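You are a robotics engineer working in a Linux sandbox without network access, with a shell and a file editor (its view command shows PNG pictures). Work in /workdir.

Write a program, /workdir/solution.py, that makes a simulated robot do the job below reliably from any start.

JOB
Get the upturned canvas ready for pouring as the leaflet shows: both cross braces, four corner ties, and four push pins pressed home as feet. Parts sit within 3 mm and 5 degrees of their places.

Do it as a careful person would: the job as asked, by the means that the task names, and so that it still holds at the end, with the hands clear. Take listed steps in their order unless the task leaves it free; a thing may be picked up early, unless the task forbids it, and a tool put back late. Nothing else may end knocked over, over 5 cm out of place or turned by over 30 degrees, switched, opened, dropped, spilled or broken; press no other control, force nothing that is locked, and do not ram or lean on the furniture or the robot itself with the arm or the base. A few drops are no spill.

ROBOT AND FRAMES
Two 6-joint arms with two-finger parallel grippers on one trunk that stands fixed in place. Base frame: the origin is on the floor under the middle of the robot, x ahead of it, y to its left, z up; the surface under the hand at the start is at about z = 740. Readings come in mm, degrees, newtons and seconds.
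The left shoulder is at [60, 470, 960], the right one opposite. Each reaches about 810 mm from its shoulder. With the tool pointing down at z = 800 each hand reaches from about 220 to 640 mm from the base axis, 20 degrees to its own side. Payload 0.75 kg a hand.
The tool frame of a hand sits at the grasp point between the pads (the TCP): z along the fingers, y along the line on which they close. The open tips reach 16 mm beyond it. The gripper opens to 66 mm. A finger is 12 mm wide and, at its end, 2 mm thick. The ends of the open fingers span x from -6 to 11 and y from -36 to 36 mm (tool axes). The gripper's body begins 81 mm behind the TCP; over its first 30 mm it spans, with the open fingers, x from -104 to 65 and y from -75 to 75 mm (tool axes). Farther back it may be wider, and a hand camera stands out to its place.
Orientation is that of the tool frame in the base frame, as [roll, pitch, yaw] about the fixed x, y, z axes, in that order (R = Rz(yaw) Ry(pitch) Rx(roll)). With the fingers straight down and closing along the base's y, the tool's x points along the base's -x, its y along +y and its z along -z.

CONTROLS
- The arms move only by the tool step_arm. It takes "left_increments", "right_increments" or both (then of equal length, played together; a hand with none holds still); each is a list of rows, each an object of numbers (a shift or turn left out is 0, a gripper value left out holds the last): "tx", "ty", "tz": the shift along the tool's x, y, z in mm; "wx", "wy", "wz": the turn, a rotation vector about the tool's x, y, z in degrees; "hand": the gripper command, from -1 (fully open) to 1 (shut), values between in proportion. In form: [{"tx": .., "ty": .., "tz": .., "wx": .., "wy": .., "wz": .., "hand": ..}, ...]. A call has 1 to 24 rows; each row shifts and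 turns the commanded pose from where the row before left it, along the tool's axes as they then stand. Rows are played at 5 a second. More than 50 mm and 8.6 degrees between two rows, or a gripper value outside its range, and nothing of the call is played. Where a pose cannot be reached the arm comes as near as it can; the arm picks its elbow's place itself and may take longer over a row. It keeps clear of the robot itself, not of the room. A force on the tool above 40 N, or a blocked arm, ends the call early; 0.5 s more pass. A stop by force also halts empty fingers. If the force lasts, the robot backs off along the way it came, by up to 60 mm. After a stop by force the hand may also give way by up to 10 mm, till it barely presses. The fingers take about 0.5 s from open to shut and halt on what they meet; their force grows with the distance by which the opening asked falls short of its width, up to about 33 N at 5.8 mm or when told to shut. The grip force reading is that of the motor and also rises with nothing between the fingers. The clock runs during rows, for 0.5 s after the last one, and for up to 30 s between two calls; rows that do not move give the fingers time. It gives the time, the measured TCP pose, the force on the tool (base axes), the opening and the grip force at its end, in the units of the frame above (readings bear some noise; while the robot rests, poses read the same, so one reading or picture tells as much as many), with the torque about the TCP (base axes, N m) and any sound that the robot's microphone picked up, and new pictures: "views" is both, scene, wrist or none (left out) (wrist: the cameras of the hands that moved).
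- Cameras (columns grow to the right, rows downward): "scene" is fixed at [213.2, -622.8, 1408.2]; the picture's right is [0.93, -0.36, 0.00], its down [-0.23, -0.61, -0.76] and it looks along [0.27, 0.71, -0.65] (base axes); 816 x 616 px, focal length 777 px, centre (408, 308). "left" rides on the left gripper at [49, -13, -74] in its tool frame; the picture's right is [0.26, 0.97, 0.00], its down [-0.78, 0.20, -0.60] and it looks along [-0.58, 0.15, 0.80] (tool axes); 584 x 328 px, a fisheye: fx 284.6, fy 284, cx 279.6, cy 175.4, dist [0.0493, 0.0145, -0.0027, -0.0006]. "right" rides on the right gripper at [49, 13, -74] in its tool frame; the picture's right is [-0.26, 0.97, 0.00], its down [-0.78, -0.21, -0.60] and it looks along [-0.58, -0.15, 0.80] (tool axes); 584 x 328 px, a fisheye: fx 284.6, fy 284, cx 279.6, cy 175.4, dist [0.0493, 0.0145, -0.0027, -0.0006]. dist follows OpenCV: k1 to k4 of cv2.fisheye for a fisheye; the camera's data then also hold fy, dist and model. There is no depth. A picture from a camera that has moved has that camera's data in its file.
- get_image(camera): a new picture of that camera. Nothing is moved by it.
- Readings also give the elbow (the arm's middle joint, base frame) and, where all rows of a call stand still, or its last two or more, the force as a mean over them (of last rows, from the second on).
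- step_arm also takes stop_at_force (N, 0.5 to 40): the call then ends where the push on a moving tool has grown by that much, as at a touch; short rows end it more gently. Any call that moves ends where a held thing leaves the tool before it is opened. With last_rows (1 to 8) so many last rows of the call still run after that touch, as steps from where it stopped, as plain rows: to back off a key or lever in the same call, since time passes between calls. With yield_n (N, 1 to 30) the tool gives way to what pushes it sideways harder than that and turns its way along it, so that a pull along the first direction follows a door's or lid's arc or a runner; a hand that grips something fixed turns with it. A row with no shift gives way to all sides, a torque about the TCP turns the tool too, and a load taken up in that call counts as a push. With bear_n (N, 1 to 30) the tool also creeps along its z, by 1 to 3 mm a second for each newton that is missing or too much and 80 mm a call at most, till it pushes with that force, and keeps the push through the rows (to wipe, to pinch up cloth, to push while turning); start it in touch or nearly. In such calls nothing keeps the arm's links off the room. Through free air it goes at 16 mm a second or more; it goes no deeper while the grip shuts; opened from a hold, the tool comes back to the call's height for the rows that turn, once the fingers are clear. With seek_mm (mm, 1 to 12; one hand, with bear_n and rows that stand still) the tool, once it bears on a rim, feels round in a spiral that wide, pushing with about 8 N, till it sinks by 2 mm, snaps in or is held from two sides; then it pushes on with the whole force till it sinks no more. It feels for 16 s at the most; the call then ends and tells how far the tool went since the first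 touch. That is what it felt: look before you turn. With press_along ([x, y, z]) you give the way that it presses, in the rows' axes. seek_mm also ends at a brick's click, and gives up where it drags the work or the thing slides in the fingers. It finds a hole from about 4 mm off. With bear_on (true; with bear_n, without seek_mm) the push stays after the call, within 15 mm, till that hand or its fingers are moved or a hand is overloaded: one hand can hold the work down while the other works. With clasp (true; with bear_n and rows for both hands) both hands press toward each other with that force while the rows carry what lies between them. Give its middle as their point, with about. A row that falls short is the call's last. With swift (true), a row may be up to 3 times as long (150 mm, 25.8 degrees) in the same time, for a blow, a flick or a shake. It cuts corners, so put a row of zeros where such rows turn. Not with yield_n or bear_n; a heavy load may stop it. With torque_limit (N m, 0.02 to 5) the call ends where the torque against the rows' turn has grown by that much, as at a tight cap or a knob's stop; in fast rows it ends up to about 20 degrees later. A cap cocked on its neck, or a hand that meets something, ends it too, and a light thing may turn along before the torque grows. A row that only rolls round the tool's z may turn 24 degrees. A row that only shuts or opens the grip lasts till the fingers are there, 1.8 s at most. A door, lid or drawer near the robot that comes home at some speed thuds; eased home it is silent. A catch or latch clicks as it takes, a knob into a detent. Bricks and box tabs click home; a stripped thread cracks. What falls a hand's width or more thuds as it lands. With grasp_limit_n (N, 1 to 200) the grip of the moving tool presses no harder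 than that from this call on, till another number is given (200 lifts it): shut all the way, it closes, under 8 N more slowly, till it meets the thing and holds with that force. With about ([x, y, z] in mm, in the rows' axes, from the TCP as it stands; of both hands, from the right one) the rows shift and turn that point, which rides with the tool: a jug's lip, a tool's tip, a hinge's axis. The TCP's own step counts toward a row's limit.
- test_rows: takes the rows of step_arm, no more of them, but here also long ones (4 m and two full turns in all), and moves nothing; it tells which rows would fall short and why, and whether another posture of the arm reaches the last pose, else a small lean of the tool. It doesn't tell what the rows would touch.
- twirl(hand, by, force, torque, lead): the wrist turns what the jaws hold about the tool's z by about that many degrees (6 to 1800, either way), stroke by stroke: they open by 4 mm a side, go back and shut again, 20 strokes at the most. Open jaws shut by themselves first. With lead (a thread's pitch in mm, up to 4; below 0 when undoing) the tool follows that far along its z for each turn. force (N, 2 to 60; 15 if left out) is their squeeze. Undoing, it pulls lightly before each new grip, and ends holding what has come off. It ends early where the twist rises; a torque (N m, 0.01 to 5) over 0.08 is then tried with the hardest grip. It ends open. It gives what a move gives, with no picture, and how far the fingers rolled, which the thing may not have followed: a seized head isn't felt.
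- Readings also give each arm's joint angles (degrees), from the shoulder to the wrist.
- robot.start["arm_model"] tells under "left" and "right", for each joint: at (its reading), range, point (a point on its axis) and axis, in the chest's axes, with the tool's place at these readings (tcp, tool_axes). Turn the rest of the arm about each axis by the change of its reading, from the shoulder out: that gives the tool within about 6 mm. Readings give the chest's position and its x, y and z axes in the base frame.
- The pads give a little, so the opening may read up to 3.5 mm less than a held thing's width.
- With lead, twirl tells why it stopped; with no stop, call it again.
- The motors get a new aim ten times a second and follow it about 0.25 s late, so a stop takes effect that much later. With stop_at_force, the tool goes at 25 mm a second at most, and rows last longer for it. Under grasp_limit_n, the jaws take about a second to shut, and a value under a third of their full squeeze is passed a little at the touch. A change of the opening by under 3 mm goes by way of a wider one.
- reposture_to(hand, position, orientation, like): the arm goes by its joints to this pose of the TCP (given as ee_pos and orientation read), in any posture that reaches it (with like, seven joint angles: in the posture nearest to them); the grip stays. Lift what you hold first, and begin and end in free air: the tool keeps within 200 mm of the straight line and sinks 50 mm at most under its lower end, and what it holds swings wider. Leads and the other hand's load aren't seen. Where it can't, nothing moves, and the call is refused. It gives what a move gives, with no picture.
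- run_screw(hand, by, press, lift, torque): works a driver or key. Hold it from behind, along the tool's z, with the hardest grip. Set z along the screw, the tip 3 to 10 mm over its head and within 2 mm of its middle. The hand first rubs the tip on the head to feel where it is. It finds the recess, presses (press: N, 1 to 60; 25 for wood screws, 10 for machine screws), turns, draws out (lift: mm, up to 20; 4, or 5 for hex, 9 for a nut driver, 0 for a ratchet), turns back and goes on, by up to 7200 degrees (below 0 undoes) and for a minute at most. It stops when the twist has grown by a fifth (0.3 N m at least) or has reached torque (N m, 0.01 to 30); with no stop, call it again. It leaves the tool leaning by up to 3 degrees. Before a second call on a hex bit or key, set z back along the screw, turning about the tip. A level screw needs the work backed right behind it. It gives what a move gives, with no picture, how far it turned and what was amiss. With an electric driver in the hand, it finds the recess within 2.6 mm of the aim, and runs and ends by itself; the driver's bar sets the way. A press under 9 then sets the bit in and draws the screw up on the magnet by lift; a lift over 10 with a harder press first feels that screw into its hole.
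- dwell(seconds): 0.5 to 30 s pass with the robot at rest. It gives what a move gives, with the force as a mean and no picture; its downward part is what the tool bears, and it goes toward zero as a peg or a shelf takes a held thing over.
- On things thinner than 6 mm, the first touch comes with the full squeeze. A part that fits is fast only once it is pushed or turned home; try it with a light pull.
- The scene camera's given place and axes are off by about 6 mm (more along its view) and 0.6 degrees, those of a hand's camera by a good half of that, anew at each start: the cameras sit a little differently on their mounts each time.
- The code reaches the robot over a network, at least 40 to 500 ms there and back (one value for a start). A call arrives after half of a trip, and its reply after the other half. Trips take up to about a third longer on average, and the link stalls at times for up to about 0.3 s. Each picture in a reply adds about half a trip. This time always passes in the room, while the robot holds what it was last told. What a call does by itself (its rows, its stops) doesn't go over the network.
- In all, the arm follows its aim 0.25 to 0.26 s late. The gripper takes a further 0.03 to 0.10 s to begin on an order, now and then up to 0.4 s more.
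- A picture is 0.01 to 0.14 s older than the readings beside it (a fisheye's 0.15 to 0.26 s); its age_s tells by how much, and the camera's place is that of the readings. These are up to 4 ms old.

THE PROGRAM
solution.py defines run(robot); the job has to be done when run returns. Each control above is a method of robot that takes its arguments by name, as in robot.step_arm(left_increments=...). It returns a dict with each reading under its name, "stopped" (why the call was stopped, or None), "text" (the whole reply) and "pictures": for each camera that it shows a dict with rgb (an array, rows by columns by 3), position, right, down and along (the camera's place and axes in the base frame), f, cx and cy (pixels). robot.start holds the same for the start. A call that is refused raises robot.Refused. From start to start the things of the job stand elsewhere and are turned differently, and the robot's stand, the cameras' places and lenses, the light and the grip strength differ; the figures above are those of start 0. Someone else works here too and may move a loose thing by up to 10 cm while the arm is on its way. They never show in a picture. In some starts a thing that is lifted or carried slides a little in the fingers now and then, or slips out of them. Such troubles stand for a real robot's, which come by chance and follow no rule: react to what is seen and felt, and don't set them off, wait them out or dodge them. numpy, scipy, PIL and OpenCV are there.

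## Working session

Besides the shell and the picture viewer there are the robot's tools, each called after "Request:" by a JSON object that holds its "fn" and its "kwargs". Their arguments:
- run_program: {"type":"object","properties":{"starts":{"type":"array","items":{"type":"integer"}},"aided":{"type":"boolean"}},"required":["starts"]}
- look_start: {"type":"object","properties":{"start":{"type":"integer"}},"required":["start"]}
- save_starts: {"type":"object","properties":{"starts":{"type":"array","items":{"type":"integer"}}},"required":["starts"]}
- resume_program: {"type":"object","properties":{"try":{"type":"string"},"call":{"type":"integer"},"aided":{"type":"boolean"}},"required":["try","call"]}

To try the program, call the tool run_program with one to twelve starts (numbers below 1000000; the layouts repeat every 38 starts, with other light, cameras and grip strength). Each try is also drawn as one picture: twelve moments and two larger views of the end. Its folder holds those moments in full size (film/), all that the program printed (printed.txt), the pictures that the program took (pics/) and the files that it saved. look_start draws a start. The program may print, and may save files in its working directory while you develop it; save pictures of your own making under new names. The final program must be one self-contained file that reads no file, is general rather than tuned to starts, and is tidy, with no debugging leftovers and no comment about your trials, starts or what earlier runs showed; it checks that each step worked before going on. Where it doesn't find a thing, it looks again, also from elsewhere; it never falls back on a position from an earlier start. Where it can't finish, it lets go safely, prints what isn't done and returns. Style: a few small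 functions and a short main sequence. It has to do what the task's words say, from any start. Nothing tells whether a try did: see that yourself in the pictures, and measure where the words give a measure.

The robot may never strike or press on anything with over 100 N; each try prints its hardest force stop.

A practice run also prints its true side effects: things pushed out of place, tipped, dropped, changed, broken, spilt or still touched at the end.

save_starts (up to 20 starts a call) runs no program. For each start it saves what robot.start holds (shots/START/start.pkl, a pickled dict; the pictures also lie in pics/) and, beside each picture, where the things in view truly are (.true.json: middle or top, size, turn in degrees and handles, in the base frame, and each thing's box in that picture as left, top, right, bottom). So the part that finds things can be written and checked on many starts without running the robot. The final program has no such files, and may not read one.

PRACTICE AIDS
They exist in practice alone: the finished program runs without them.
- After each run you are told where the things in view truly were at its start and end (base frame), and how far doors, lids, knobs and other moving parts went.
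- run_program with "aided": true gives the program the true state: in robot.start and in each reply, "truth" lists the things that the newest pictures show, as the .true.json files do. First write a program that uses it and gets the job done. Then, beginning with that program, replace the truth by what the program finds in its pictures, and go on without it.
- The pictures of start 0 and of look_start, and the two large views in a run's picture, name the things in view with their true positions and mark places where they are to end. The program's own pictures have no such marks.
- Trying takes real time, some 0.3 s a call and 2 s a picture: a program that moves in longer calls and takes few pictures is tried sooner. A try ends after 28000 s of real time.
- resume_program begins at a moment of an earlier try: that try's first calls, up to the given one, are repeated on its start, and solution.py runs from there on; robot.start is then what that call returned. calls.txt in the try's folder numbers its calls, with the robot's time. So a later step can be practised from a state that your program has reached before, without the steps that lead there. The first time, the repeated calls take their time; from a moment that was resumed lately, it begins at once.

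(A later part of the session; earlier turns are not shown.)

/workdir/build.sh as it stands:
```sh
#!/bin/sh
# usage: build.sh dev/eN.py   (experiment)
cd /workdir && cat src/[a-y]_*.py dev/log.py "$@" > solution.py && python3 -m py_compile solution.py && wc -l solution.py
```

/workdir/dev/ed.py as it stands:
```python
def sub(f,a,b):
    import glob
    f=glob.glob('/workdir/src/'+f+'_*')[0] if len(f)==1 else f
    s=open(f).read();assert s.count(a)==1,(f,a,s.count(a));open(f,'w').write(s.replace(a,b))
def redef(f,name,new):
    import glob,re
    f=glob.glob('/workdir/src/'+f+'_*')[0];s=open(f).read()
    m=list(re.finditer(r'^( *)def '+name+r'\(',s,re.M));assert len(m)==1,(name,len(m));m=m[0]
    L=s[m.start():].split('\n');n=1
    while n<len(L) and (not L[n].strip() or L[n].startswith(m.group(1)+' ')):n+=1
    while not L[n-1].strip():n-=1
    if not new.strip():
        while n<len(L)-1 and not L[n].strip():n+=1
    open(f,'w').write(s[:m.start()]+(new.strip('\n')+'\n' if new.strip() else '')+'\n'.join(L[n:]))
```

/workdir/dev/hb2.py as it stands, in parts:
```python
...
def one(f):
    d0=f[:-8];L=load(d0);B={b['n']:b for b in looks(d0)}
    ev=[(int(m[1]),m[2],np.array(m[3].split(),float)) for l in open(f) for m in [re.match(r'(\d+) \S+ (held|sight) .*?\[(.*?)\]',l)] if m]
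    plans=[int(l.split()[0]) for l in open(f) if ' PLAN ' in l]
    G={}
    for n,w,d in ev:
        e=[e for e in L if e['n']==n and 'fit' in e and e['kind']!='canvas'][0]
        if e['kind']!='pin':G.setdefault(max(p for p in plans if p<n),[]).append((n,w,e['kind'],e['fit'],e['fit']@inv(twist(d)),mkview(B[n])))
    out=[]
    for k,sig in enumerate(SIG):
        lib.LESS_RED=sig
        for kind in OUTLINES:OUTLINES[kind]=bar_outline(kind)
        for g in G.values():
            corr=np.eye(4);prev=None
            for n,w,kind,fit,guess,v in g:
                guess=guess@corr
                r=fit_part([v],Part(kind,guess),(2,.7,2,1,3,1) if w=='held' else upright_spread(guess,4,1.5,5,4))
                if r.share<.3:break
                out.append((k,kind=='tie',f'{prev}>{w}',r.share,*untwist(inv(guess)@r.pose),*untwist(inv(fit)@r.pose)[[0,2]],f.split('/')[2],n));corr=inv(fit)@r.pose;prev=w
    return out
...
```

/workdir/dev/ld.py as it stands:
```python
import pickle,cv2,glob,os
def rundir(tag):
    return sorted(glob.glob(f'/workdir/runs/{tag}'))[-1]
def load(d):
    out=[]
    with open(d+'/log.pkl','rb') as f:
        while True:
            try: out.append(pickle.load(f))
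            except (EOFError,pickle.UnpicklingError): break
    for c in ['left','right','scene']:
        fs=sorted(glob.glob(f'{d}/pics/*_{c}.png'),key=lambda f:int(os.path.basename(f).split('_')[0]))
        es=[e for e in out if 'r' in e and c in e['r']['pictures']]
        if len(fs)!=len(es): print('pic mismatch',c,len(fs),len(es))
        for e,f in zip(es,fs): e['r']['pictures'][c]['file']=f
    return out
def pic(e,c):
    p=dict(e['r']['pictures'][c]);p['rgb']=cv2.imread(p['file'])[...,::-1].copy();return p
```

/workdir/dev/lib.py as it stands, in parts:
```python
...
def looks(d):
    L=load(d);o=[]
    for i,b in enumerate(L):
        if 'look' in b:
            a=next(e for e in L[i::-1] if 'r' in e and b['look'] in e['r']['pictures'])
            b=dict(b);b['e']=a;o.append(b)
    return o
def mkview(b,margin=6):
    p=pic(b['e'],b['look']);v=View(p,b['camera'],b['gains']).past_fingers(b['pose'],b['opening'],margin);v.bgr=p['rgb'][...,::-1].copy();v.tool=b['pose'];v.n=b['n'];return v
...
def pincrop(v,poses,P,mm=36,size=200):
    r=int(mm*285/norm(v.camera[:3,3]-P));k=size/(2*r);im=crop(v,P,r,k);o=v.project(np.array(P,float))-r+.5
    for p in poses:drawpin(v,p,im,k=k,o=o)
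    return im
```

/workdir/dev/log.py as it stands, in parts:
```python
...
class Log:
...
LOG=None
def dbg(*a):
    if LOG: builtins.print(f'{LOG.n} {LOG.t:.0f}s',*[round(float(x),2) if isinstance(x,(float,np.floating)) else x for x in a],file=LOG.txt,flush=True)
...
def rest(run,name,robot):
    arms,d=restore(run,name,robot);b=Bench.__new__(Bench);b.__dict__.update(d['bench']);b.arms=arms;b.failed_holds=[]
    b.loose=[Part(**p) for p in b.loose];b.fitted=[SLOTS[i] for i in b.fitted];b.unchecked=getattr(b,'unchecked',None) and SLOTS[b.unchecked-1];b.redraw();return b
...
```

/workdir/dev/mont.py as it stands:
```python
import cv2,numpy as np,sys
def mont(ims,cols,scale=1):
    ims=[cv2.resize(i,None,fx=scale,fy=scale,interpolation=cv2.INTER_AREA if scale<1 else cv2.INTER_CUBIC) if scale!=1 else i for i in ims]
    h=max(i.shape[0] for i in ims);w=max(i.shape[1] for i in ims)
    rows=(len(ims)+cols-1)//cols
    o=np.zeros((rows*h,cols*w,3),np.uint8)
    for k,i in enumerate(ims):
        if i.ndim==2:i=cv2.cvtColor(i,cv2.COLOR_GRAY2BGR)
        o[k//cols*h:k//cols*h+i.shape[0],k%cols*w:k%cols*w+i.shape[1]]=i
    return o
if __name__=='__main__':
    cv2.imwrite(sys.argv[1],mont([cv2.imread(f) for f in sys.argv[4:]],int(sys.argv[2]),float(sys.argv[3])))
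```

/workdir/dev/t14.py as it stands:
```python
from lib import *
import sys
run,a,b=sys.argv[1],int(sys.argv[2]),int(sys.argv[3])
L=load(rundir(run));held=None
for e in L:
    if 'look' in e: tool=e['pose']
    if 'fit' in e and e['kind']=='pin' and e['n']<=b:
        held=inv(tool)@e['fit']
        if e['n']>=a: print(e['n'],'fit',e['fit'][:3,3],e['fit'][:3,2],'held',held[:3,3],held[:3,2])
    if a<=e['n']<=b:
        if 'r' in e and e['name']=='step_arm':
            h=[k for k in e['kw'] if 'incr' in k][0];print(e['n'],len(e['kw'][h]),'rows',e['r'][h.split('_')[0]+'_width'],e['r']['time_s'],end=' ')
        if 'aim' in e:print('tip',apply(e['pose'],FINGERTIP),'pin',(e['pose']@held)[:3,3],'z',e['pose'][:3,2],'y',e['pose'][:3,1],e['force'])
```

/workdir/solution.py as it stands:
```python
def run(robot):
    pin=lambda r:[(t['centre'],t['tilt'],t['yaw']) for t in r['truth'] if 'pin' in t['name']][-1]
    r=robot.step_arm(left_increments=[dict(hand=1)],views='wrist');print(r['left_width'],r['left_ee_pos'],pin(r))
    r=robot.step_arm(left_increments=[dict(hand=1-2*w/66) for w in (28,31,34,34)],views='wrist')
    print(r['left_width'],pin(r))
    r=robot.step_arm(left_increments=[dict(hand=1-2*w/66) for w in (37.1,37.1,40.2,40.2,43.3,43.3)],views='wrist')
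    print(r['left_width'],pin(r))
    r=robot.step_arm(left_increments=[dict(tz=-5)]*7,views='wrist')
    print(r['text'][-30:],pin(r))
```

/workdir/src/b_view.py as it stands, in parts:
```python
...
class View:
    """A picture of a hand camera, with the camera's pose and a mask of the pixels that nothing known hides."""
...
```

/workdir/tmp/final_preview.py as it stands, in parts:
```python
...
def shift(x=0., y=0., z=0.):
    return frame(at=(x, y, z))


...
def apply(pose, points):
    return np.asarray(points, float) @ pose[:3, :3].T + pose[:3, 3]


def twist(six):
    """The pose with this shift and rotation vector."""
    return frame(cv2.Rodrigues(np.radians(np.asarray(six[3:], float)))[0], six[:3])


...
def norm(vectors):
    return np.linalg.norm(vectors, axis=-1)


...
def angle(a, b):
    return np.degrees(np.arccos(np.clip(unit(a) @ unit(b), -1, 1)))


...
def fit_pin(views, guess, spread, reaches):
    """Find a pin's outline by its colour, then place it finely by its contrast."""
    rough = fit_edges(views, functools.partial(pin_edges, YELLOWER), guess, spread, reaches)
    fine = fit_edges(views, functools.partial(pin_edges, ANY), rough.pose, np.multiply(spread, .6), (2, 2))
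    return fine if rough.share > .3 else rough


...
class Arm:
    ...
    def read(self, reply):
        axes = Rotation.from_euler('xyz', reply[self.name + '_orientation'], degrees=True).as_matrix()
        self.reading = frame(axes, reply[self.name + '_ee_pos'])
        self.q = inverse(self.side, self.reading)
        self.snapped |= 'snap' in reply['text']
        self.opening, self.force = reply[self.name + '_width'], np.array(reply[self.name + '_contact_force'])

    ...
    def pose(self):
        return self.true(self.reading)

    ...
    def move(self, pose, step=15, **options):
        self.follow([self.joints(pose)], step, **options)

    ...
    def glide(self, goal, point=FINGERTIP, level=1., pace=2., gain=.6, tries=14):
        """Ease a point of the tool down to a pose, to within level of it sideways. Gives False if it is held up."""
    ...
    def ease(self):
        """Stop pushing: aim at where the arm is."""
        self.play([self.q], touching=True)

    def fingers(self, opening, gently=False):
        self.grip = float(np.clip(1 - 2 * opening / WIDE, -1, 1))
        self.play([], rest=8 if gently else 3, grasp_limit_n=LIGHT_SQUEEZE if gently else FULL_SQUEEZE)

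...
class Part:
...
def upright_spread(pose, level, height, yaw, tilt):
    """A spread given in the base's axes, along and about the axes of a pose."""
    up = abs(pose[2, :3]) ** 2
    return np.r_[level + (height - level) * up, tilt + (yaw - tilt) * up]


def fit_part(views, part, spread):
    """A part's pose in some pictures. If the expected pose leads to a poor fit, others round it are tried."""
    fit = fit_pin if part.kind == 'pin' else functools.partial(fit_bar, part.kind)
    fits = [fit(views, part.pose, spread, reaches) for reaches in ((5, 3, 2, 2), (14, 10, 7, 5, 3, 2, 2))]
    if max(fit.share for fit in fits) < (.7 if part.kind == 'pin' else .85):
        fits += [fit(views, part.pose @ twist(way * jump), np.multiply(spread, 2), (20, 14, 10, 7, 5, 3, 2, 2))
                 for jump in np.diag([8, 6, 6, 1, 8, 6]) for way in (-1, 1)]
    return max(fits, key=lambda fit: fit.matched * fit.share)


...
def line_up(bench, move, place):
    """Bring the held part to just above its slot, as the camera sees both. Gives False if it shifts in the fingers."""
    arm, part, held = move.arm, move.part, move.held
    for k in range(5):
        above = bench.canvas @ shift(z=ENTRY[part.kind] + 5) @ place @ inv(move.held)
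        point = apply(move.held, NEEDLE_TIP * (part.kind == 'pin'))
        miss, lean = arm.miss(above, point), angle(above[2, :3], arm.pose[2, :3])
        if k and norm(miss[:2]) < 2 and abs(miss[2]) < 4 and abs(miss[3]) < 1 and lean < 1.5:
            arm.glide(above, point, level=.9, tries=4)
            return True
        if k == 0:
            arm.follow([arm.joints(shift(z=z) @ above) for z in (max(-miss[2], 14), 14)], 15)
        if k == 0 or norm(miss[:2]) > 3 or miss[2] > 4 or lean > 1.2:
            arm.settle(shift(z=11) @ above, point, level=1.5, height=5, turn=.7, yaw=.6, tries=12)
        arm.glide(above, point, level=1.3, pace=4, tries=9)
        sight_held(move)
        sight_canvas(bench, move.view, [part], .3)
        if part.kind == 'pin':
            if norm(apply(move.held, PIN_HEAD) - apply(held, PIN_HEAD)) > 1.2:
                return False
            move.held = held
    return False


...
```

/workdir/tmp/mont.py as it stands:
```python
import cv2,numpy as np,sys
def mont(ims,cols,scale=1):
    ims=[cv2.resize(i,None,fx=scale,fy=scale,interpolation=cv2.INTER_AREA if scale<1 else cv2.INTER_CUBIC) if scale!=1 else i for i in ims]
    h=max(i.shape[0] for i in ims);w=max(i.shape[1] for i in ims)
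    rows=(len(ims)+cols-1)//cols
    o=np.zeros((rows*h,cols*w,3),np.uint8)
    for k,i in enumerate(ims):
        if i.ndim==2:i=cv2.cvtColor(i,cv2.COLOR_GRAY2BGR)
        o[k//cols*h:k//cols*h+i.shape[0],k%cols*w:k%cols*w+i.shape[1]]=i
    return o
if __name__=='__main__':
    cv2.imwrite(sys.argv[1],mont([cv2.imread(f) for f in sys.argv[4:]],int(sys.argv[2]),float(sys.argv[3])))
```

Request:
{"fn": "resume_program", "kwargs": {"try": "042_start107", "call": 940, "aided": true}}

```text
start 107: the program ran to its end; ended at 1743 s after 4 calls; force stops 0; side effects: none; picture: runs/045_start107/film.png
truly, at the start (base frame, mm): upturned canvas middle [435.0, 2.0, 759.0], turned -90.0 degrees; cross brace middle [435.0, 148.0, 751.0], turned 180.0 degrees; cross brace middle [435.0, 196.0, 751.0], turned 180.0 degrees; corner tie middle [357.0, -196.0, 750.0], turned -87.0 degrees; corner tie middle [291.0, -109.0, 748.0], turned 88.0 degrees; corner tie middle [438.0, -165.0, 750.0], turned -9.0 degrees; corner tie middle [513.0, -196.0, 750.0], turned -94.0 degrees; red push pin middle [506.0, 248.0, 767.0], turned 153.0 degrees; red push pin middle [606.0, 212.0, 749.0], turned 109.0 degrees; red push pin middle [587.0, 138.0, 749.0], turned -12.0 degrees; red push pin middle [551.0, 241.0, 755.0], turned 21.0 degrees; yellow t-shirt middle [412.0, 380.0, 763.0], its own corners (two of the hem, then the upper outer ends) [[321.0, 389.0, 742.0], [370.0, 311.0, 755.0], [437.0, 279.0, 751.0], [410.0, 487.0, 741.0]], the middle of its top edge [503.0, 316.0, 754.0], 24% lying open; prep board middle [435.0, 2.0, 748.0], turned -90.0 degrees; leaflet middle [694.0, -7.0, 873.0], turned -90.0 degrees
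truly, at the end (base frame, mm): upturned canvas middle [444.0, 14.0, 759.0], turned -88.0 degrees; cross brace middle [444.0, 14.0, 760.0], turned 92.0 degrees; cross brace middle [444.0, 14.0, 760.0], turned -178.0 degrees; corner tie middle [512.0, -50.0, 769.0], turned 47.0 degrees; corner tie middle [380.0, -54.0, 769.0], turned -43.0 degrees; corner tie middle [508.0, 81.0, 769.0], turned -43.0 degrees; corner tie middle [376.0, 78.0, 769.0], turned -134.0 degrees; red push pin middle [534.0, 108.0, 775.0], turned 13.0 degrees; red push pin middle [349.0, 103.0, 775.0], turned -95.0 degrees; red push pin middle [539.0, -76.0, 775.0], turned -59.0 degrees; red push pin middle [316.0, 204.0, 755.0], turned -60.0 degrees; prep board middle [435.0, 2.0, 748.0], turned -90.0 degrees; teal paint jar middle [350.0, -600.0, 772.0], turned -100.0 degrees; yellow t-shirt middle [412.0, 380.0, 763.0], its own corners (two of the hem, then the upper outer ends) [[321.0, 389.0, 742.0], [370.0, 311.0, 755.0], [437.0, 279.0, 751.0], [410.0, 487.0, 741.0]], the middle of its top edge [503.0, 316.0, 754.0], 24% lying open; purple t-shirt middle [399.0, -397.0, 761.0], its own corners (two of the hem, then the upper outer ends) [[356.0, -405.0, 745.0], [342.0, -378.0, 742.0], [385.0, -442.0, 741.0], [342.0, -324.0, 741.0]], the middle of its top edge [438.0, -408.0, 746.0], 27% lying open; gold paint jar middle [335.0, -685.0, 772.0], turned -83.0 degrees
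31.7 [333.7, 173.5, 768.5] ([334.0, 184.0, 758.0], 100, 20.0)
33.3 ([316.0, 204.0, 755.0], 91, -60.0)
43.4 ([316.0, 204.0, 755.0], 91, -60.0)
0, 1.0, 0.0], [0.0, 0.0, 1.0]] ([316.0, 204.0, 755.0], 91, -60.0)
```

```bash
cd /workdir; cat > dev/e36.py <<'P'
def run(robot):
    robot=Log(robot)
    bench=rest('042_start107','9_920',robot);arm=bench.arms[0]
    f=open('/workdir/runs/042_start107/log.pkl','rb')
    while True:
        e=pickle.load(f)
        if e['n']>939:break
        if e.get('h')=='left':arm.aim=e['aim']
    arm.read(robot.start);arm.grip=1.
    def pin():
        r=robot.get_image(camera='left');print(arm.opening,apply(arm.pose,FINGERTIP),arm.force,[(t['centre'],t['tilt'],t['yaw']) for t in r['truth'] if 'pin' in t['name']][-1])
    pin()
    print(arm.glide(shift(z=-4.5)@arm.pose,level=2.5,pace=5,tries=10),LOG.n);pin()
    arm.ease();pin()
    arm.fingers(44.7);pin()
    arm.move(shift(z=30) @ arm.pose, 6, rest=1);pin()
P
./build.sh dev/e36.py
```

```text
1797 solution.py
```

Request:
{"fn": "resume_program", "kwargs": {"try": "042_start107", "call": 939, "aided": true}}

```text
start 107: the program ran to its end; ended at 1741 s after 9 calls; force stops 0; side effects: none; picture: runs/046_start107/film.png
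truly, at the start (base frame, mm): upturned canvas middle [435.0, 2.0, 759.0], turned -90.0 degrees; cross brace middle [435.0, 148.0, 751.0], turned 180.0 degrees; cross brace middle [435.0, 196.0, 751.0], turned 180.0 degrees; corner tie middle [357.0, -196.0, 750.0], turned -87.0 degrees; corner tie middle [291.0, -109.0, 748.0], turned 88.0 degrees; corner tie middle [438.0, -165.0, 750.0], turned -9.0 degrees; corner tie middle [513.0, -196.0, 750.0], turned -94.0 degrees; red push pin middle [506.0, 248.0, 767.0], turned 153.0 degrees; red push pin middle [606.0, 212.0, 749.0], turned 109.0 degrees; red push pin middle [587.0, 138.0, 749.0], turned -12.0 degrees; red push pin middle [551.0, 241.0, 755.0], turned 21.0 degrees; yellow t-shirt middle [412.0, 380.0, 763.0], its own corners (two of the hem, then the upper outer ends) [[321.0, 389.0, 742.0], [370.0, 311.0, 755.0], [437.0, 279.0, 751.0], [410.0, 487.0, 741.0]], the middle of its top edge [503.0, 316.0, 754.0], 24% lying open; prep board middle [435.0, 2.0, 748.0], turned -90.0 degrees; leaflet middle [694.0, -7.0, 873.0], turned -90.0 degrees
truly, at the end (base frame, mm): upturned canvas middle [444.0, 14.0, 759.0], turned -88.0 degrees; cross brace middle [444.0, 14.0, 760.0], turned 92.0 degrees; cross brace middle [444.0, 14.0, 760.0], turned -178.0 degrees; corner tie middle [512.0, -50.0, 769.0], turned 47.0 degrees; corner tie middle [380.0, -54.0, 769.0], turned -43.0 degrees; corner tie middle [508.0, 81.0, 769.0], turned -43.0 degrees; corner tie middle [376.0, 78.0, 769.0], turned -134.0 degrees; red push pin middle [534.0, 108.0, 775.0], turned 13.0 degrees; red push pin middle [349.0, 103.0, 775.0], turned -95.0 degrees; red push pin middle [539.0, -76.0, 775.0], turned -59.0 degrees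; red push pin middle [334.0, 185.0, 755.0], turned -43.0 degrees; prep board middle [435.0, 2.0, 748.0], turned -90.0 degrees; teal paint jar middle [350.0, -600.0, 772.0], turned -100.0 degrees; yellow t-shirt middle [412.0, 380.0, 763.0], its own corners (two of the hem, then the upper outer ends) [[321.0, 389.0, 742.0], [370.0, 311.0, 755.0], [437.0, 279.0, 751.0], [410.0, 487.0, 741.0]], the middle of its top edge [503.0, 316.0, 754.0], 24% lying open; purple t-shirt middle [399.0, -397.0, 761.0], its own corners (two of the hem, then the upper outer ends) [[356.0, -405.0, 745.0], [342.0, -378.0, 742.0], [385.0, -442.0, 741.0], [342.0, -324.0, 741.0]], the middle of its top edge [438.0, -408.0, 746.0], 27% lying open; gold paint jar middle [335.0, -685.0, 772.0], turned -83.0 degrees
31.7 [337.18 180.61 752.52] [-2.5  1.3  1.9] ([334.0, 184.0, 758.0], 100, 21.0)
True 922
29.9 [337.86 180.26 748.27] [-1.8  2.   3.6] ([334.0, 185.0, 755.0], 91, -44.0)
29.9 [337.56 180.59 748.49] [-2.   3.1  1. ] ([334.0, 185.0, 755.0], 91, -44.0)
45.0 [337.96 180.16 748.37] [-1.2  0.   0.6] ([334.0, 185.0, 755.0], 91, -43.0)
45.0 [337.32 180.77 776.52] [ 1.3 -1.8 -1.6] ([334.0, 185.0, 755.0], 91, -43.0)
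```

```bash
cd /workdir/dev; python3 ov.py 042_start107 421,430,433,444,452,-452 3 200,60,400,260 2.6; python3 t14.py 042_start107 419 470 | grep fit
```

```text
419 fit [369.21 181.49 781.75] [-0.97 -0.22 -0.02] held [ 6.84 -0.16  6.28] [ 0.57 -0.01 -0.82]
421 fit [531.98  91.61 819.54] [0.02 0.   1.  ] held [ 7.   -0.23  5.97] [ 0.57 -0.01 -0.82]
430 fit [536.69  94.75 786.  ] [0.03 0.13 0.99] held [7.71 0.48 8.31] [ 0.46 -0.04 -0.89]
433 fit [508.02 128.8  821.03] [-0.04 -0.    1.  ] held [8.74 0.11 6.77] [ 0.43 -0.05 -0.9 ]
444 fit [535.63  96.72 785.36] [-0.   -0.02  1.  ] held [8.34 0.25 7.81] [ 0.42 -0.04 -0.91]
452 fit [536.04  96.65 791.42] [-0.02  0.    1.  ] held [8.83 0.04 6.69] [ 0.41 -0.05 -0.91]
```

View /workdir/tmp/a.jpg

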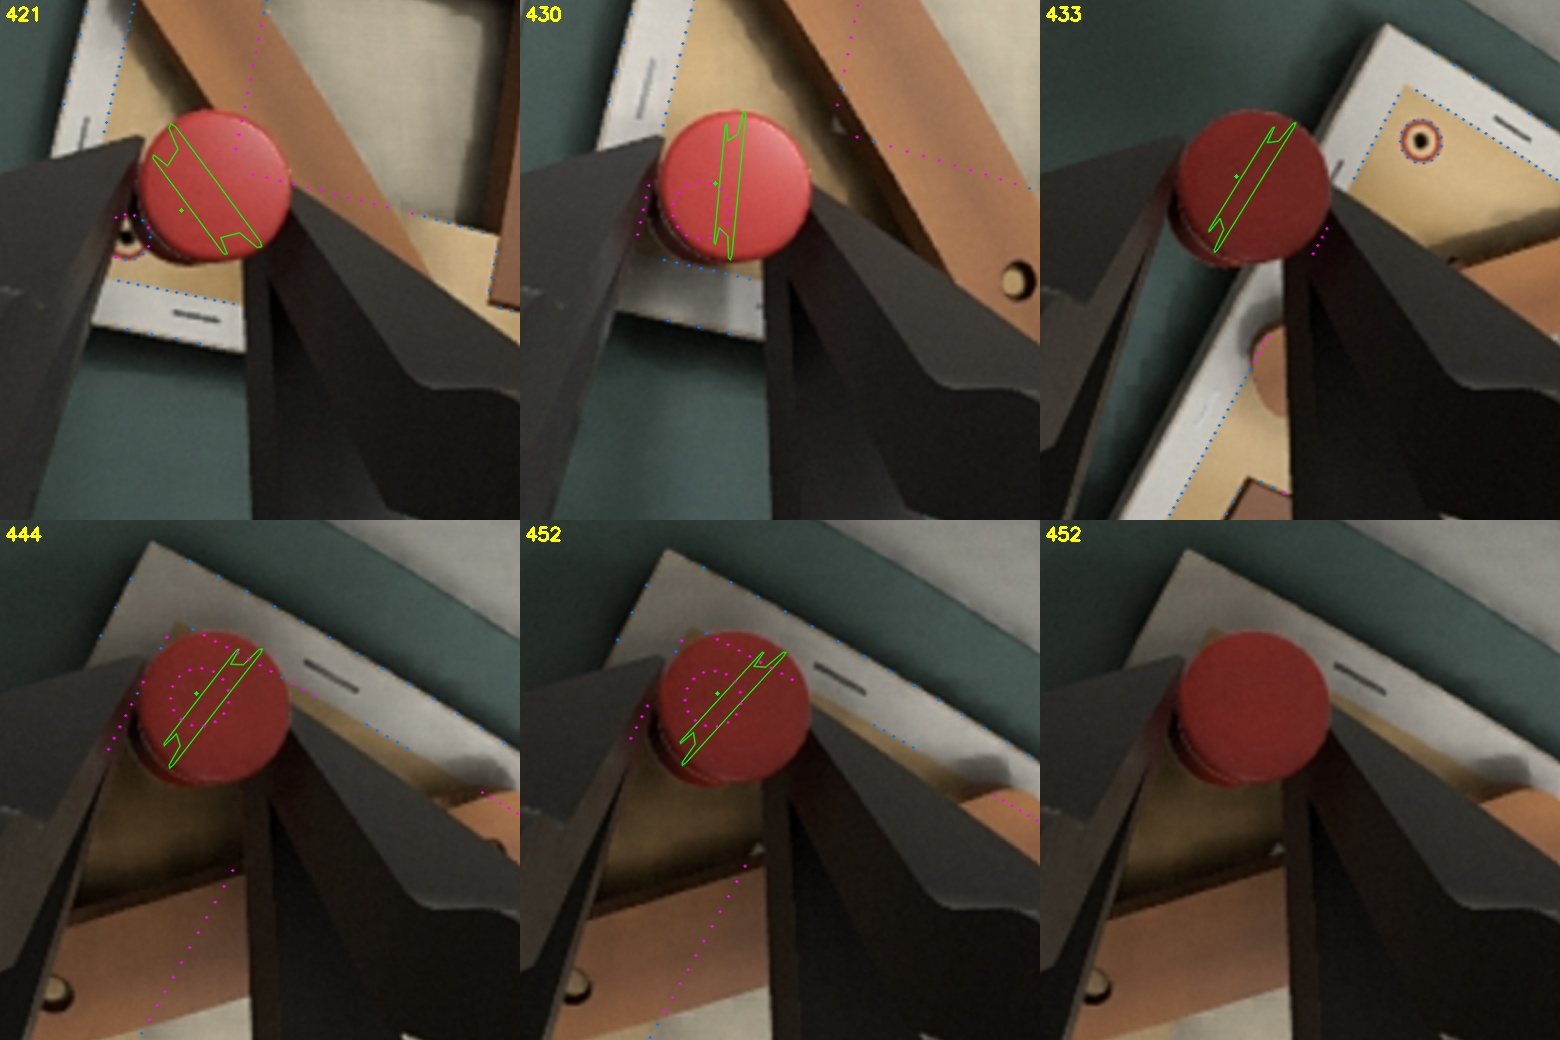

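```bash
cd /workdir/dev; cat > t16.py <<'P'
from lib import *
import sys,pickle
S=[]
for run in sys.argv[1:]:
  for d in sorted(glob.glob(f'/workdir/runs/{run}_*')):
    tag=d.split('/')[-1];T=[l.split() for l in open(d+'/dbg.txt')];L=load(d)
    look={e['n']:e for e in L if 'look' in e};fit={e['n']:e['fit'] for e in L if 'fit' in e and e['kind']=='pin'}
    seq=None
    for t in T:
        if t[2]=='PLAN':
            seq=[] if t[3]=='pin' and t[5]=='True' else None
            if seq is not None:S.append((tag,seq));stage='pick'
        elif seq is not None:
            if t[2] in('stand','lined'):stage=t[2]
            if t[2]=='held':n=int(t[0]);seq.append((n,stage,float(t[3]),int(t[4]),float(t[5]),inv(look[n]['pose'])@fit[n]))
            if t[2]=='MISSED':seq=None
S=[s for s in S if len(s[1])>2];pickle.dump(S,open('/workdir/tmp/heldseq.pkl','wb'))
print(len(S),'flange',sum(s[1][0][2]>15.9 for s in S))
for tag,seq in S:
    le=np.array([angle(e[5][:3,2],-UP) for e in seq])
    if np.ptp(le)>3 or sum(e[1]=='stand' for e in seq)>1:print(tag,' '.join(f'{e[0]}{e[1][0]}:{e[2]}/{e[3]}/{l:.0f}' for e,l in zip(seq,le)))
P
python3 t16.py 031 035 038 041 042
```

```text
269 flange 44
031_start20 678p:11.4/61/55 681s:11.1/65/60 684s:11.1/69/60
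031_start36 608p:12.0/58/51 611s:11.8/46/20 614s:11.5/43/32
031_start49 510p:16.0/91/51 513s:16.0/89/46 520l:16.0/88/47
031_start49 658p:16.7/94/51 661s:16.7/89/50 668l:16.7/73/50 670s:16.7/93/50 677l:16.7/95/51
031_start49 717p:11.6/67/42 720s:11.6/72/41 723s:11.6/67/42
031_start57 401p:12.5/53/52 403s:12.5/61/53 406s:12.5/57/53
035_start30 409p:12.4/49/51 412s:12.0/45/24 415s:12.0/43/23
035_start30 474p:12.8/56/42 476s:12.8/52/42 478s:12.8/54/42
035_start30 533p:16.4/44/41 535s:16.4/48/42 544l:16.4/48/42 554l:16.4/64/45
035_start30 605p:16.4/94/50 608s:16.4/92/50 614l:13.6/76/52 616s:13.6/85/52 626l:13.6/86/52
035_start30 698p:11.2/56/54 700s:11.2/51/54 709l:11.2/60/70 711l:11.2/53/54
035_start30 771p:13.6/91/54 774s:13.6/90/50 781l:13.6/88/50 784l:13.6/91/50 797l:13.6/92/53
035_start30 1004p:12.0/59/50 1006s:11.6/53/46 1017l:11.6/54/46 1025l:11.6/53/46 1039l:11.6/53/46
035_start30 1480p:16.4/85/49 1482s:16.4/74/49 1489l:16.4/88/48 1491s:16.4/67/48 1497l:16.4/88/48 1510l:16.4/87/48
035_start30 1572p:16.4/52/21 1574s:16.4/49/22 1581l:16.4/48/22 1583l:16.4/48/28
035_start30 1643p:16.0/83/54 1645s:11.2/63/51 1655l:11.2/72/51 1662l:11.2/72/49 1674l:11.2/67/51
035_start41 778p:16.4/57/44 780s:14.0/57/46 782s:14.0/53/45
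038_start44 548p:12.2/49/50 550s:11.8/54/45 557l:11.8/54/46
038_start52 679p:12.5/57/48 681s:12.5/51/47 689l:12.2/50/58
038_start55 492p:12.6/52/42 495s:12.6/49/41 498s:12.6/45/41
038_start56 402p:11.3/57/53 405s:11.0/54/54 413l:11.0/47/21 415s:11.0/46/22 418s:11.0/42/19
038_start56 626p:13.0/53/42 628s:13.0/54/42 630s:13.0/51/42
038_start56 1034p:16.3/56/40 1036s:11.0/50/37 1038s:11.0/53/36
038_start68 581p:11.2/60/54 583s:11.2/56/55 589l:11.2/56/59
041_start71 569p:16.3/96/51 571s:13.8/84/50 573s:13.8/84/50
041_start79 775p:16.2/80/4 777s:12.5/71/5 779s:12.5/64/9
042_start103 446p:12.9/58/54 449s:12.5/51/54 454l:12.5/49/24 457l:12.5/50/22
042_start103 535p:13.3/56/43 538s:13.3/57/42 541s:13.3/56/43
042_start103 589p:16.3/95/49 592s:16.3/79/49 600l:16.3/75/52
042_start103 731p:11.4/56/50 734s:11.4/50/50 741l:11.4/56/60 750l:11.4/51/50
042_start105 441p:13.4/61/51 444s:13.4/61/66 447s:13.4/62/51
042_start105 645p:16.7/56/35 647s:13.9/50/32 649s:13.9/52/33
042_start106 631p:12.6/62/51 634s:12.4/57/66 637s:12.2/57/51
042_start106 756p:11.5/54/50 759s:11.5/49/19 762s:11.5/43/20
042_start107 419p:16.4/59/35 421s:16.4/56/35 430l:16.4/50/28 433s:16.4/48/25 444l:16.4/46/25 452l:16.4/47/25
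042_start107 559p:16.4/60/18 562s:12.2/63/5 565s:12.2/66/4
042_start107 733p:16.4/96/49 736s:16.4/93/51 743l:16.4/92/54
042_start109 471p:11.6/55/51 474s:11.4/46/21 477s:11.4/51/18
042_start112 397p:11.2/54/50 400s:11.2/47/19 403s:11.2/46/19
```

```bash
cd /workdir/dev; i=0; for a in "042_start106 756,759,762,-762" "042_start109 471,474,477,-477" "042_start105 441,444,447,-444" "042_start103 446,449,454,-454"; do python3 ov.py $a 4 220,80,350,200 2.8; cp ../tmp/a.jpg ../tmp/r$i.jpg; i=$((i+1)); done; python3 -c "
import cv2,numpy as np
cv2.imwrite('/workdir/tmp/a.jpg',np.vstack([cv2.imread(f'/workdir/tmp/r{i}.jpg') for i in range(4)]))"
```

```text
(no output)
```

View /workdir/tmp/a.jpg

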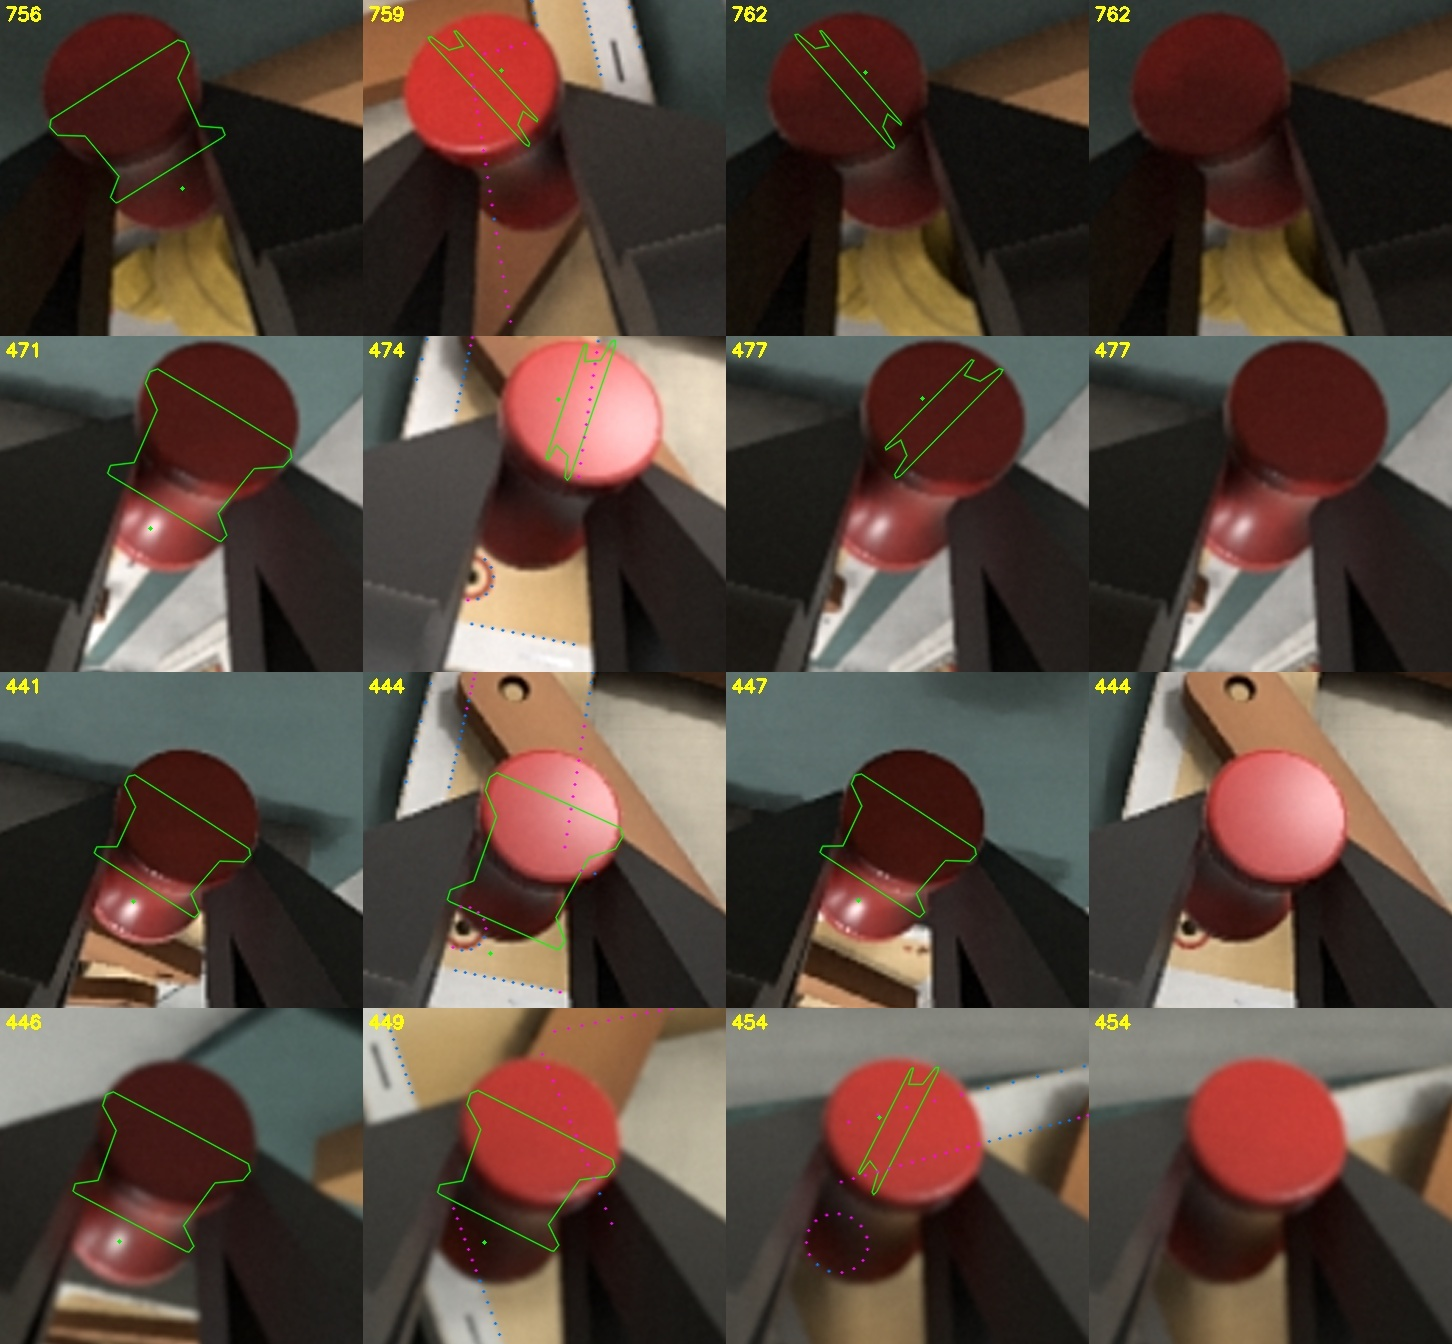

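```bash
cd /workdir/dev; nproc; cat > t17.py <<'P'
from lib import *
import sys,pickle,multiprocessing as mp
cv2.setNumThreads(1)
S=pickle.load(open('/workdir/tmp/heldseq.pkl','rb'))
W=float(sys.argv[1])
def fitp(views,pose,spread):
    fits=[fit_pin(views,pose,spread,r) for r in ((5,3,2,2),(14,10,7,5,3,2,2))]
    if max(f.share for f in fits)<.7:
        fits+=[fit_pin(views,pose@twist(w*j),np.multiply(spread,2),(20,14,10,7,5,3,2,2)) for j in np.diag([8,6,6,1,8,6]) for w in (-1,1)]
    return max(fits,key=lambda f:f.matched-W*angle(f.pose[:3,2],pose[:3,2]))
def one(tag):
    B={b['n']:b for b in looks(rundir(tag))};out=[]
    for t,seq in S:
        if t!=tag:continue
        held=seq[0][5];new=[seq[0]]
        for e in seq[1:]:
            b=B[e[0]];v=View(pic(b['e'],b['look']),b['camera'],b['gains'])
            f=fitp([v],b['pose']@held,(3,2,3,1,8,1));h=inv(b['pose'])@f.pose
            moved=norm(apply(h,PIN_HEAD)-apply(held,PIN_HEAD))
            new.append((e[0],e[1],e[2],f.matched,f.share,h,moved))
            if e[1]!='lined' or moved>1.2:held=h
        out.append((tag,new))
    return out
with mp.Pool(8) as p:R=sum(p.map(one,sorted({t for t,_ in S})),[])
pickle.dump(R,open('/workdir/tmp/heldseq2.pkl','wb'))
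for tag,seq in R:
    le=np.array([angle(e[5][:3,2],-UP) for e in seq])
    if np.ptp(le)>3 or any(e[1]=='lined' and e[6]>1.2 for e in seq[1:]) or min(e[4] for e in seq)<.52:print(tag,' '.join(f'{e[0]}{e[1][0]}:{e[2]}/{e[3]}/{e[4]:.2f}/{l:.0f}'+('*' if e[1]=='lined' and e[6]>1.2 else '') for e,l in zip(seq,le)))
P
time OMP_NUM_THREADS=1 python3 t17.py 1
```

```text
2
031_start20 678p:11.4/61/0.78/55 681s:11.1/65/0.77/60 684s:11.1/69/0.82/60
031_start49 510p:16.0/91/0.93/51 513s:16.0/89/0.93/46 520l:16.0/89/0.93/47
031_start49 658p:16.7/94/0.98/51 661s:16.7/89/0.93/50 668l:16.7/72/0.75/50* 670s:16.7/93/0.97/50 677l:16.7/96/1.00/51
035_start30 533p:16.4/44/0.71/41 535s:16.4/48/0.77/42 544l:16.4/48/0.75/42 554l:16.4/64/0.94/45
035_start30 605p:16.4/94/1.00/50 608s:16.4/92/0.98/50 614l:13.6/76/0.81/52* 616s:13.6/85/0.90/52 626l:13.6/86/0.91/52
035_start30 771p:13.6/91/0.95/54 774s:13.6/90/0.94/50 781l:13.6/88/0.92/50 784l:13.6/91/0.95/50 797l:13.6/92/0.96/53*
035_start30 1004p:12.0/59/0.84/50 1006s:11.6/53/0.80/46 1017l:11.6/54/0.82/46 1025l:11.6/53/0.80/46 1039l:11.6/53/0.80/46
035_start30 1480p:16.4/85/0.90/49 1482s:16.4/74/0.79/49 1489l:16.4/88/0.92/48* 1491s:16.4/67/0.71/48 1497l:16.4/87/0.93/48 1510l:16.4/87/0.93/48*
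035_start30 1572p:16.4/52/0.90/21 1574s:16.4/49/0.84/22 1581l:16.4/48/0.83/22 1583l:16.4/52/0.87/21*
035_start30 1643p:16.0/83/0.90/54 1645s:11.2/63/0.67/51 1655l:11.2/72/0.77/51 1662l:11.2/72/0.75/49 1674l:11.2/67/0.71/51
038_start44 548p:12.2/49/0.68/50 550s:11.8/54/0.77/45 557l:11.8/54/0.77/46
038_start56 1034p:16.3/56/0.90/40 1036s:11.0/50/0.83/37 1038s:11.0/53/0.88/36
038_start68 581p:11.2/60/0.75/54 583s:11.2/56/0.70/55 589l:11.2/56/0.67/59
041_start79 775p:16.2/80/0.93/4 777s:12.5/71/0.83/5 779s:12.5/63/0.72/7
042_start103 589p:16.3/95/0.99/49 592s:16.3/79/0.82/49 600l:16.3/75/0.80/52
042_start107 559p:16.4/60/0.97/18 562s:12.2/63/0.73/5 565s:12.2/66/0.79/4
042_start107 733p:16.4/96/1.00/49 736s:16.4/93/0.97/51 743l:16.4/92/0.98/54
real	1m1.621s
user	1m59.604s
sys	0m1.241s
```

```bash
cd /workdir/dev; python3 - <<'P'
from ed import *
sub('i','''    """A part's pose in some pictures. If the expected pose leads to a poor fit, others round it are tried."""
''','''    """A part's pose in some pictures. If the expected pose leads to a poor fit, others round it are tried.

    A pin's head alone fits any lean, so a lean other than the expected one has to match more edges.
    """
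''')
sub('i','''    return max(fits, key=lambda fit: fit.matched * fit.share)
''','''    if part.kind == 'pin':
        return max(fits, key=lambda fit: fit.matched - angle(fit.pose[:3, 2], part.pose[:3, 2]))
    return max(fits, key=lambda fit: fit.matched * fit.share)
''')
P
cat > t18.py <<'P'
from lib import *
import sys,re,pickle,multiprocessing as mp
cv2.setNumThreads(1)
def one(d):
    tag=d.split('/')[-1];L=load(d);B={b['n']:b for b in looks(d)};fit={e['n']:e['fit'] for e in L if 'fit' in e and e['kind']=='pin'};out=[];last=''
    for l in open(d+'/dbg.txt'):
        t=l.split();n=int(t[0])
        if n in fit and (t[2]=='sight' or t[2]=='held' and last in('shut','draw')):
            prior=fit[n]@inv(twist(np.array(re.findall(r'\[(.*?)\]',l)[0].split(),float)));b=B[n]
            if t[2]=='held':v=View(pic(b['e'],b['look']),b['camera'],b['gains']);sp=(3,2,3,1,8,1)
            else:v=mkview(b);sp=upright_spread(prior,4,1,12,3)
            f=fit_part([v],Part('pin',prior),sp);a=angle(f.pose[:3,2],fit[n][:3,2]);dd=norm(f.pose[:3,3]-fit[n][:3,3]);im=None
            if a>4 or dd>2.5 or (f.share>.5)!=(float(t[5])>.5):
                v=mkview(b);im=np.vstack([pincrop(v,[p],prior[:3,3],26,170) for p in (fit[n],f.pose)]);cv2.putText(im,f'{tag[1:3]}_{tag[9:]}:{n}',(2,12),0,.45,(0,255,255),1)
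            out.append((tag,n,t[2:6],f.matched,round(f.share,2),round(a),round(dd,1),round(angle(f.pose[:3,2],prior[:3,2])),im))
        if t[2]!='!!':last=t[2]
    return out
with mp.Pool(2) as p:R=sum(p.map(one,sum([sorted(glob.glob(f'/workdir/runs/{r}_*')) for r in sys.argv[1:]],[])),[])
print(len(R));R=[r for r in R if r[-1] is not None]
for r in R:print(*r[:-1])
cv2.imwrite('/workdir/tmp/a.jpg',mont([r[-1] for r in R][:27],9))
P
time OMP_NUM_THREADS=1 python3 t18.py 038 041 042
```

```text
971
038_start56 867 ['held', '31.7', '49', '0.49'] 28 0.29 39 15.0 3
041_start71 462 ['held', '11.5', '49', '0.84'] 54 0.71 34 10.7 3
041_start71 541 ['held', '12.4', '48', '0.83'] 42 0.53 18 19.4 5
041_start79 572 ['sight', 'pin', '83', '0.88'] 82 0.85 5 2.2 1
real	1m5.357s
user	2m0.274s
sys	0m1.158s
```

View /workdir/tmp/a.jpg

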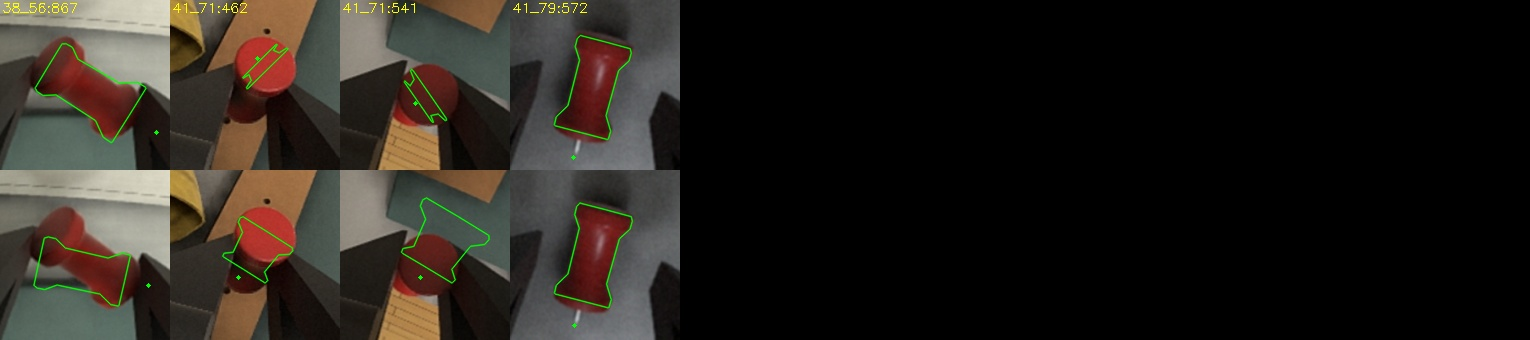

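```bash
cd /workdir/dev; python3 - <<'P'
from ed import *
sub('i','''    if part.kind == 'pin':
        return max(fits, key=lambda fit: fit.matched - angle(fit.pose[:3, 2], part.pose[:3, 2]))
    return max(fits, key=lambda fit: fit.matched * fit.share)
''','''    per_degree = .8 * (part.kind == 'pin')
    return max(fits, key=lambda fit: fit.matched * fit.share - per_degree * angle(fit.pose[:3, 2], part.pose[:3, 2]))
''')
P
sed -i 's/key=lambda f:f.matched-W/key=lambda f:f.matched*f.share-W/' t17.py
OMP_NUM_THREADS=1 python3 t17.py .8; OMP_NUM_THREADS=1 python3 t18.py 031 035 038 041 042
```

```text
031_start20 678p:11.4/61/0.78/55 681s:11.1/65/0.77/60 684s:11.1/69/0.82/60
031_start49 510p:16.0/91/0.93/51 513s:16.0/89/0.93/46 520l:16.0/89/0.93/47
031_start49 658p:16.7/94/0.98/51 661s:16.7/89/0.93/50 668l:16.7/72/0.75/50* 670s:16.7/93/0.97/50 677l:16.7/96/1.00/51
035_start30 533p:16.4/44/0.71/41 535s:16.4/48/0.77/42 544l:16.4/48/0.75/42 554l:16.4/64/0.94/45
035_start30 605p:16.4/94/1.00/50 608s:16.4/92/0.98/50 614l:13.6/76/0.81/52* 616s:13.6/85/0.90/52 626l:13.6/86/0.91/52
035_start30 771p:13.6/91/0.95/54 774s:13.6/90/0.94/50 781l:13.6/88/0.92/50 784l:13.6/91/0.95/50 797l:13.6/92/0.96/53*
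035_start30 1004p:12.0/59/0.84/50 1006s:11.6/53/0.80/46 1017l:11.6/54/0.82/46 1025l:11.6/53/0.80/46 1039l:11.6/53/0.80/46
035_start30 1480p:16.4/85/0.90/49 1482s:16.4/74/0.79/49 1489l:16.4/88/0.92/48* 1491s:16.4/67/0.71/48 1497l:16.4/87/0.93/48 1510l:16.4/87/0.93/48*
035_start30 1572p:16.4/52/0.90/21 1574s:16.4/49/0.84/22 1581l:16.4/48/0.83/22 1583l:16.4/52/0.87/21*
035_start30 1643p:16.0/83/0.90/54 1645s:11.2/63/0.67/51 1655l:11.2/72/0.77/51 1662l:11.2/72/0.75/49 1674l:11.2/67/0.71/51
038_start44 548p:12.2/49/0.68/50 550s:11.8/54/0.77/45 557l:11.8/54/0.77/46
038_start56 1034p:16.3/56/0.90/40 1036s:11.0/50/0.83/37 1038s:11.0/53/0.88/36
038_start68 581p:11.2/60/0.75/54 583s:11.2/56/0.70/55 589l:11.2/56/0.67/59
041_start79 775p:16.2/80/0.93/4 777s:12.5/71/0.83/5 779s:12.5/63/0.72/7
042_start103 589p:16.3/95/0.99/49 592s:16.3/79/0.82/49 600l:16.3/75/0.80/52
042_start107 559p:16.4/60/0.97/18 562s:12.2/63/0.73/5 565s:12.2/66/0.79/4
042_start107 733p:16.4/96/1.00/49 736s:16.4/93/0.97/51 743l:16.4/92/0.98/54
1596
035_start30 922 ['held', '12.4', '50', '0.78'] 47 0.81 17 4.4 3
035_start37 453 ['held', '13.0', '62', '0.79'] 54 0.73 3 3.1 1
035_start43 467 ['held', '12.6', '44', '0.81'] 48 0.69 19 3.8 7
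038_start56 867 ['held', '31.7', '49', '0.49'] 28 0.29 39 15.0 3
041_start71 462 ['held', '11.5', '49', '0.84'] 54 0.71 34 10.7 3
041_start79 572 ['sight', 'pin', '83', '0.88'] 82 0.85 5 2.2 1
```

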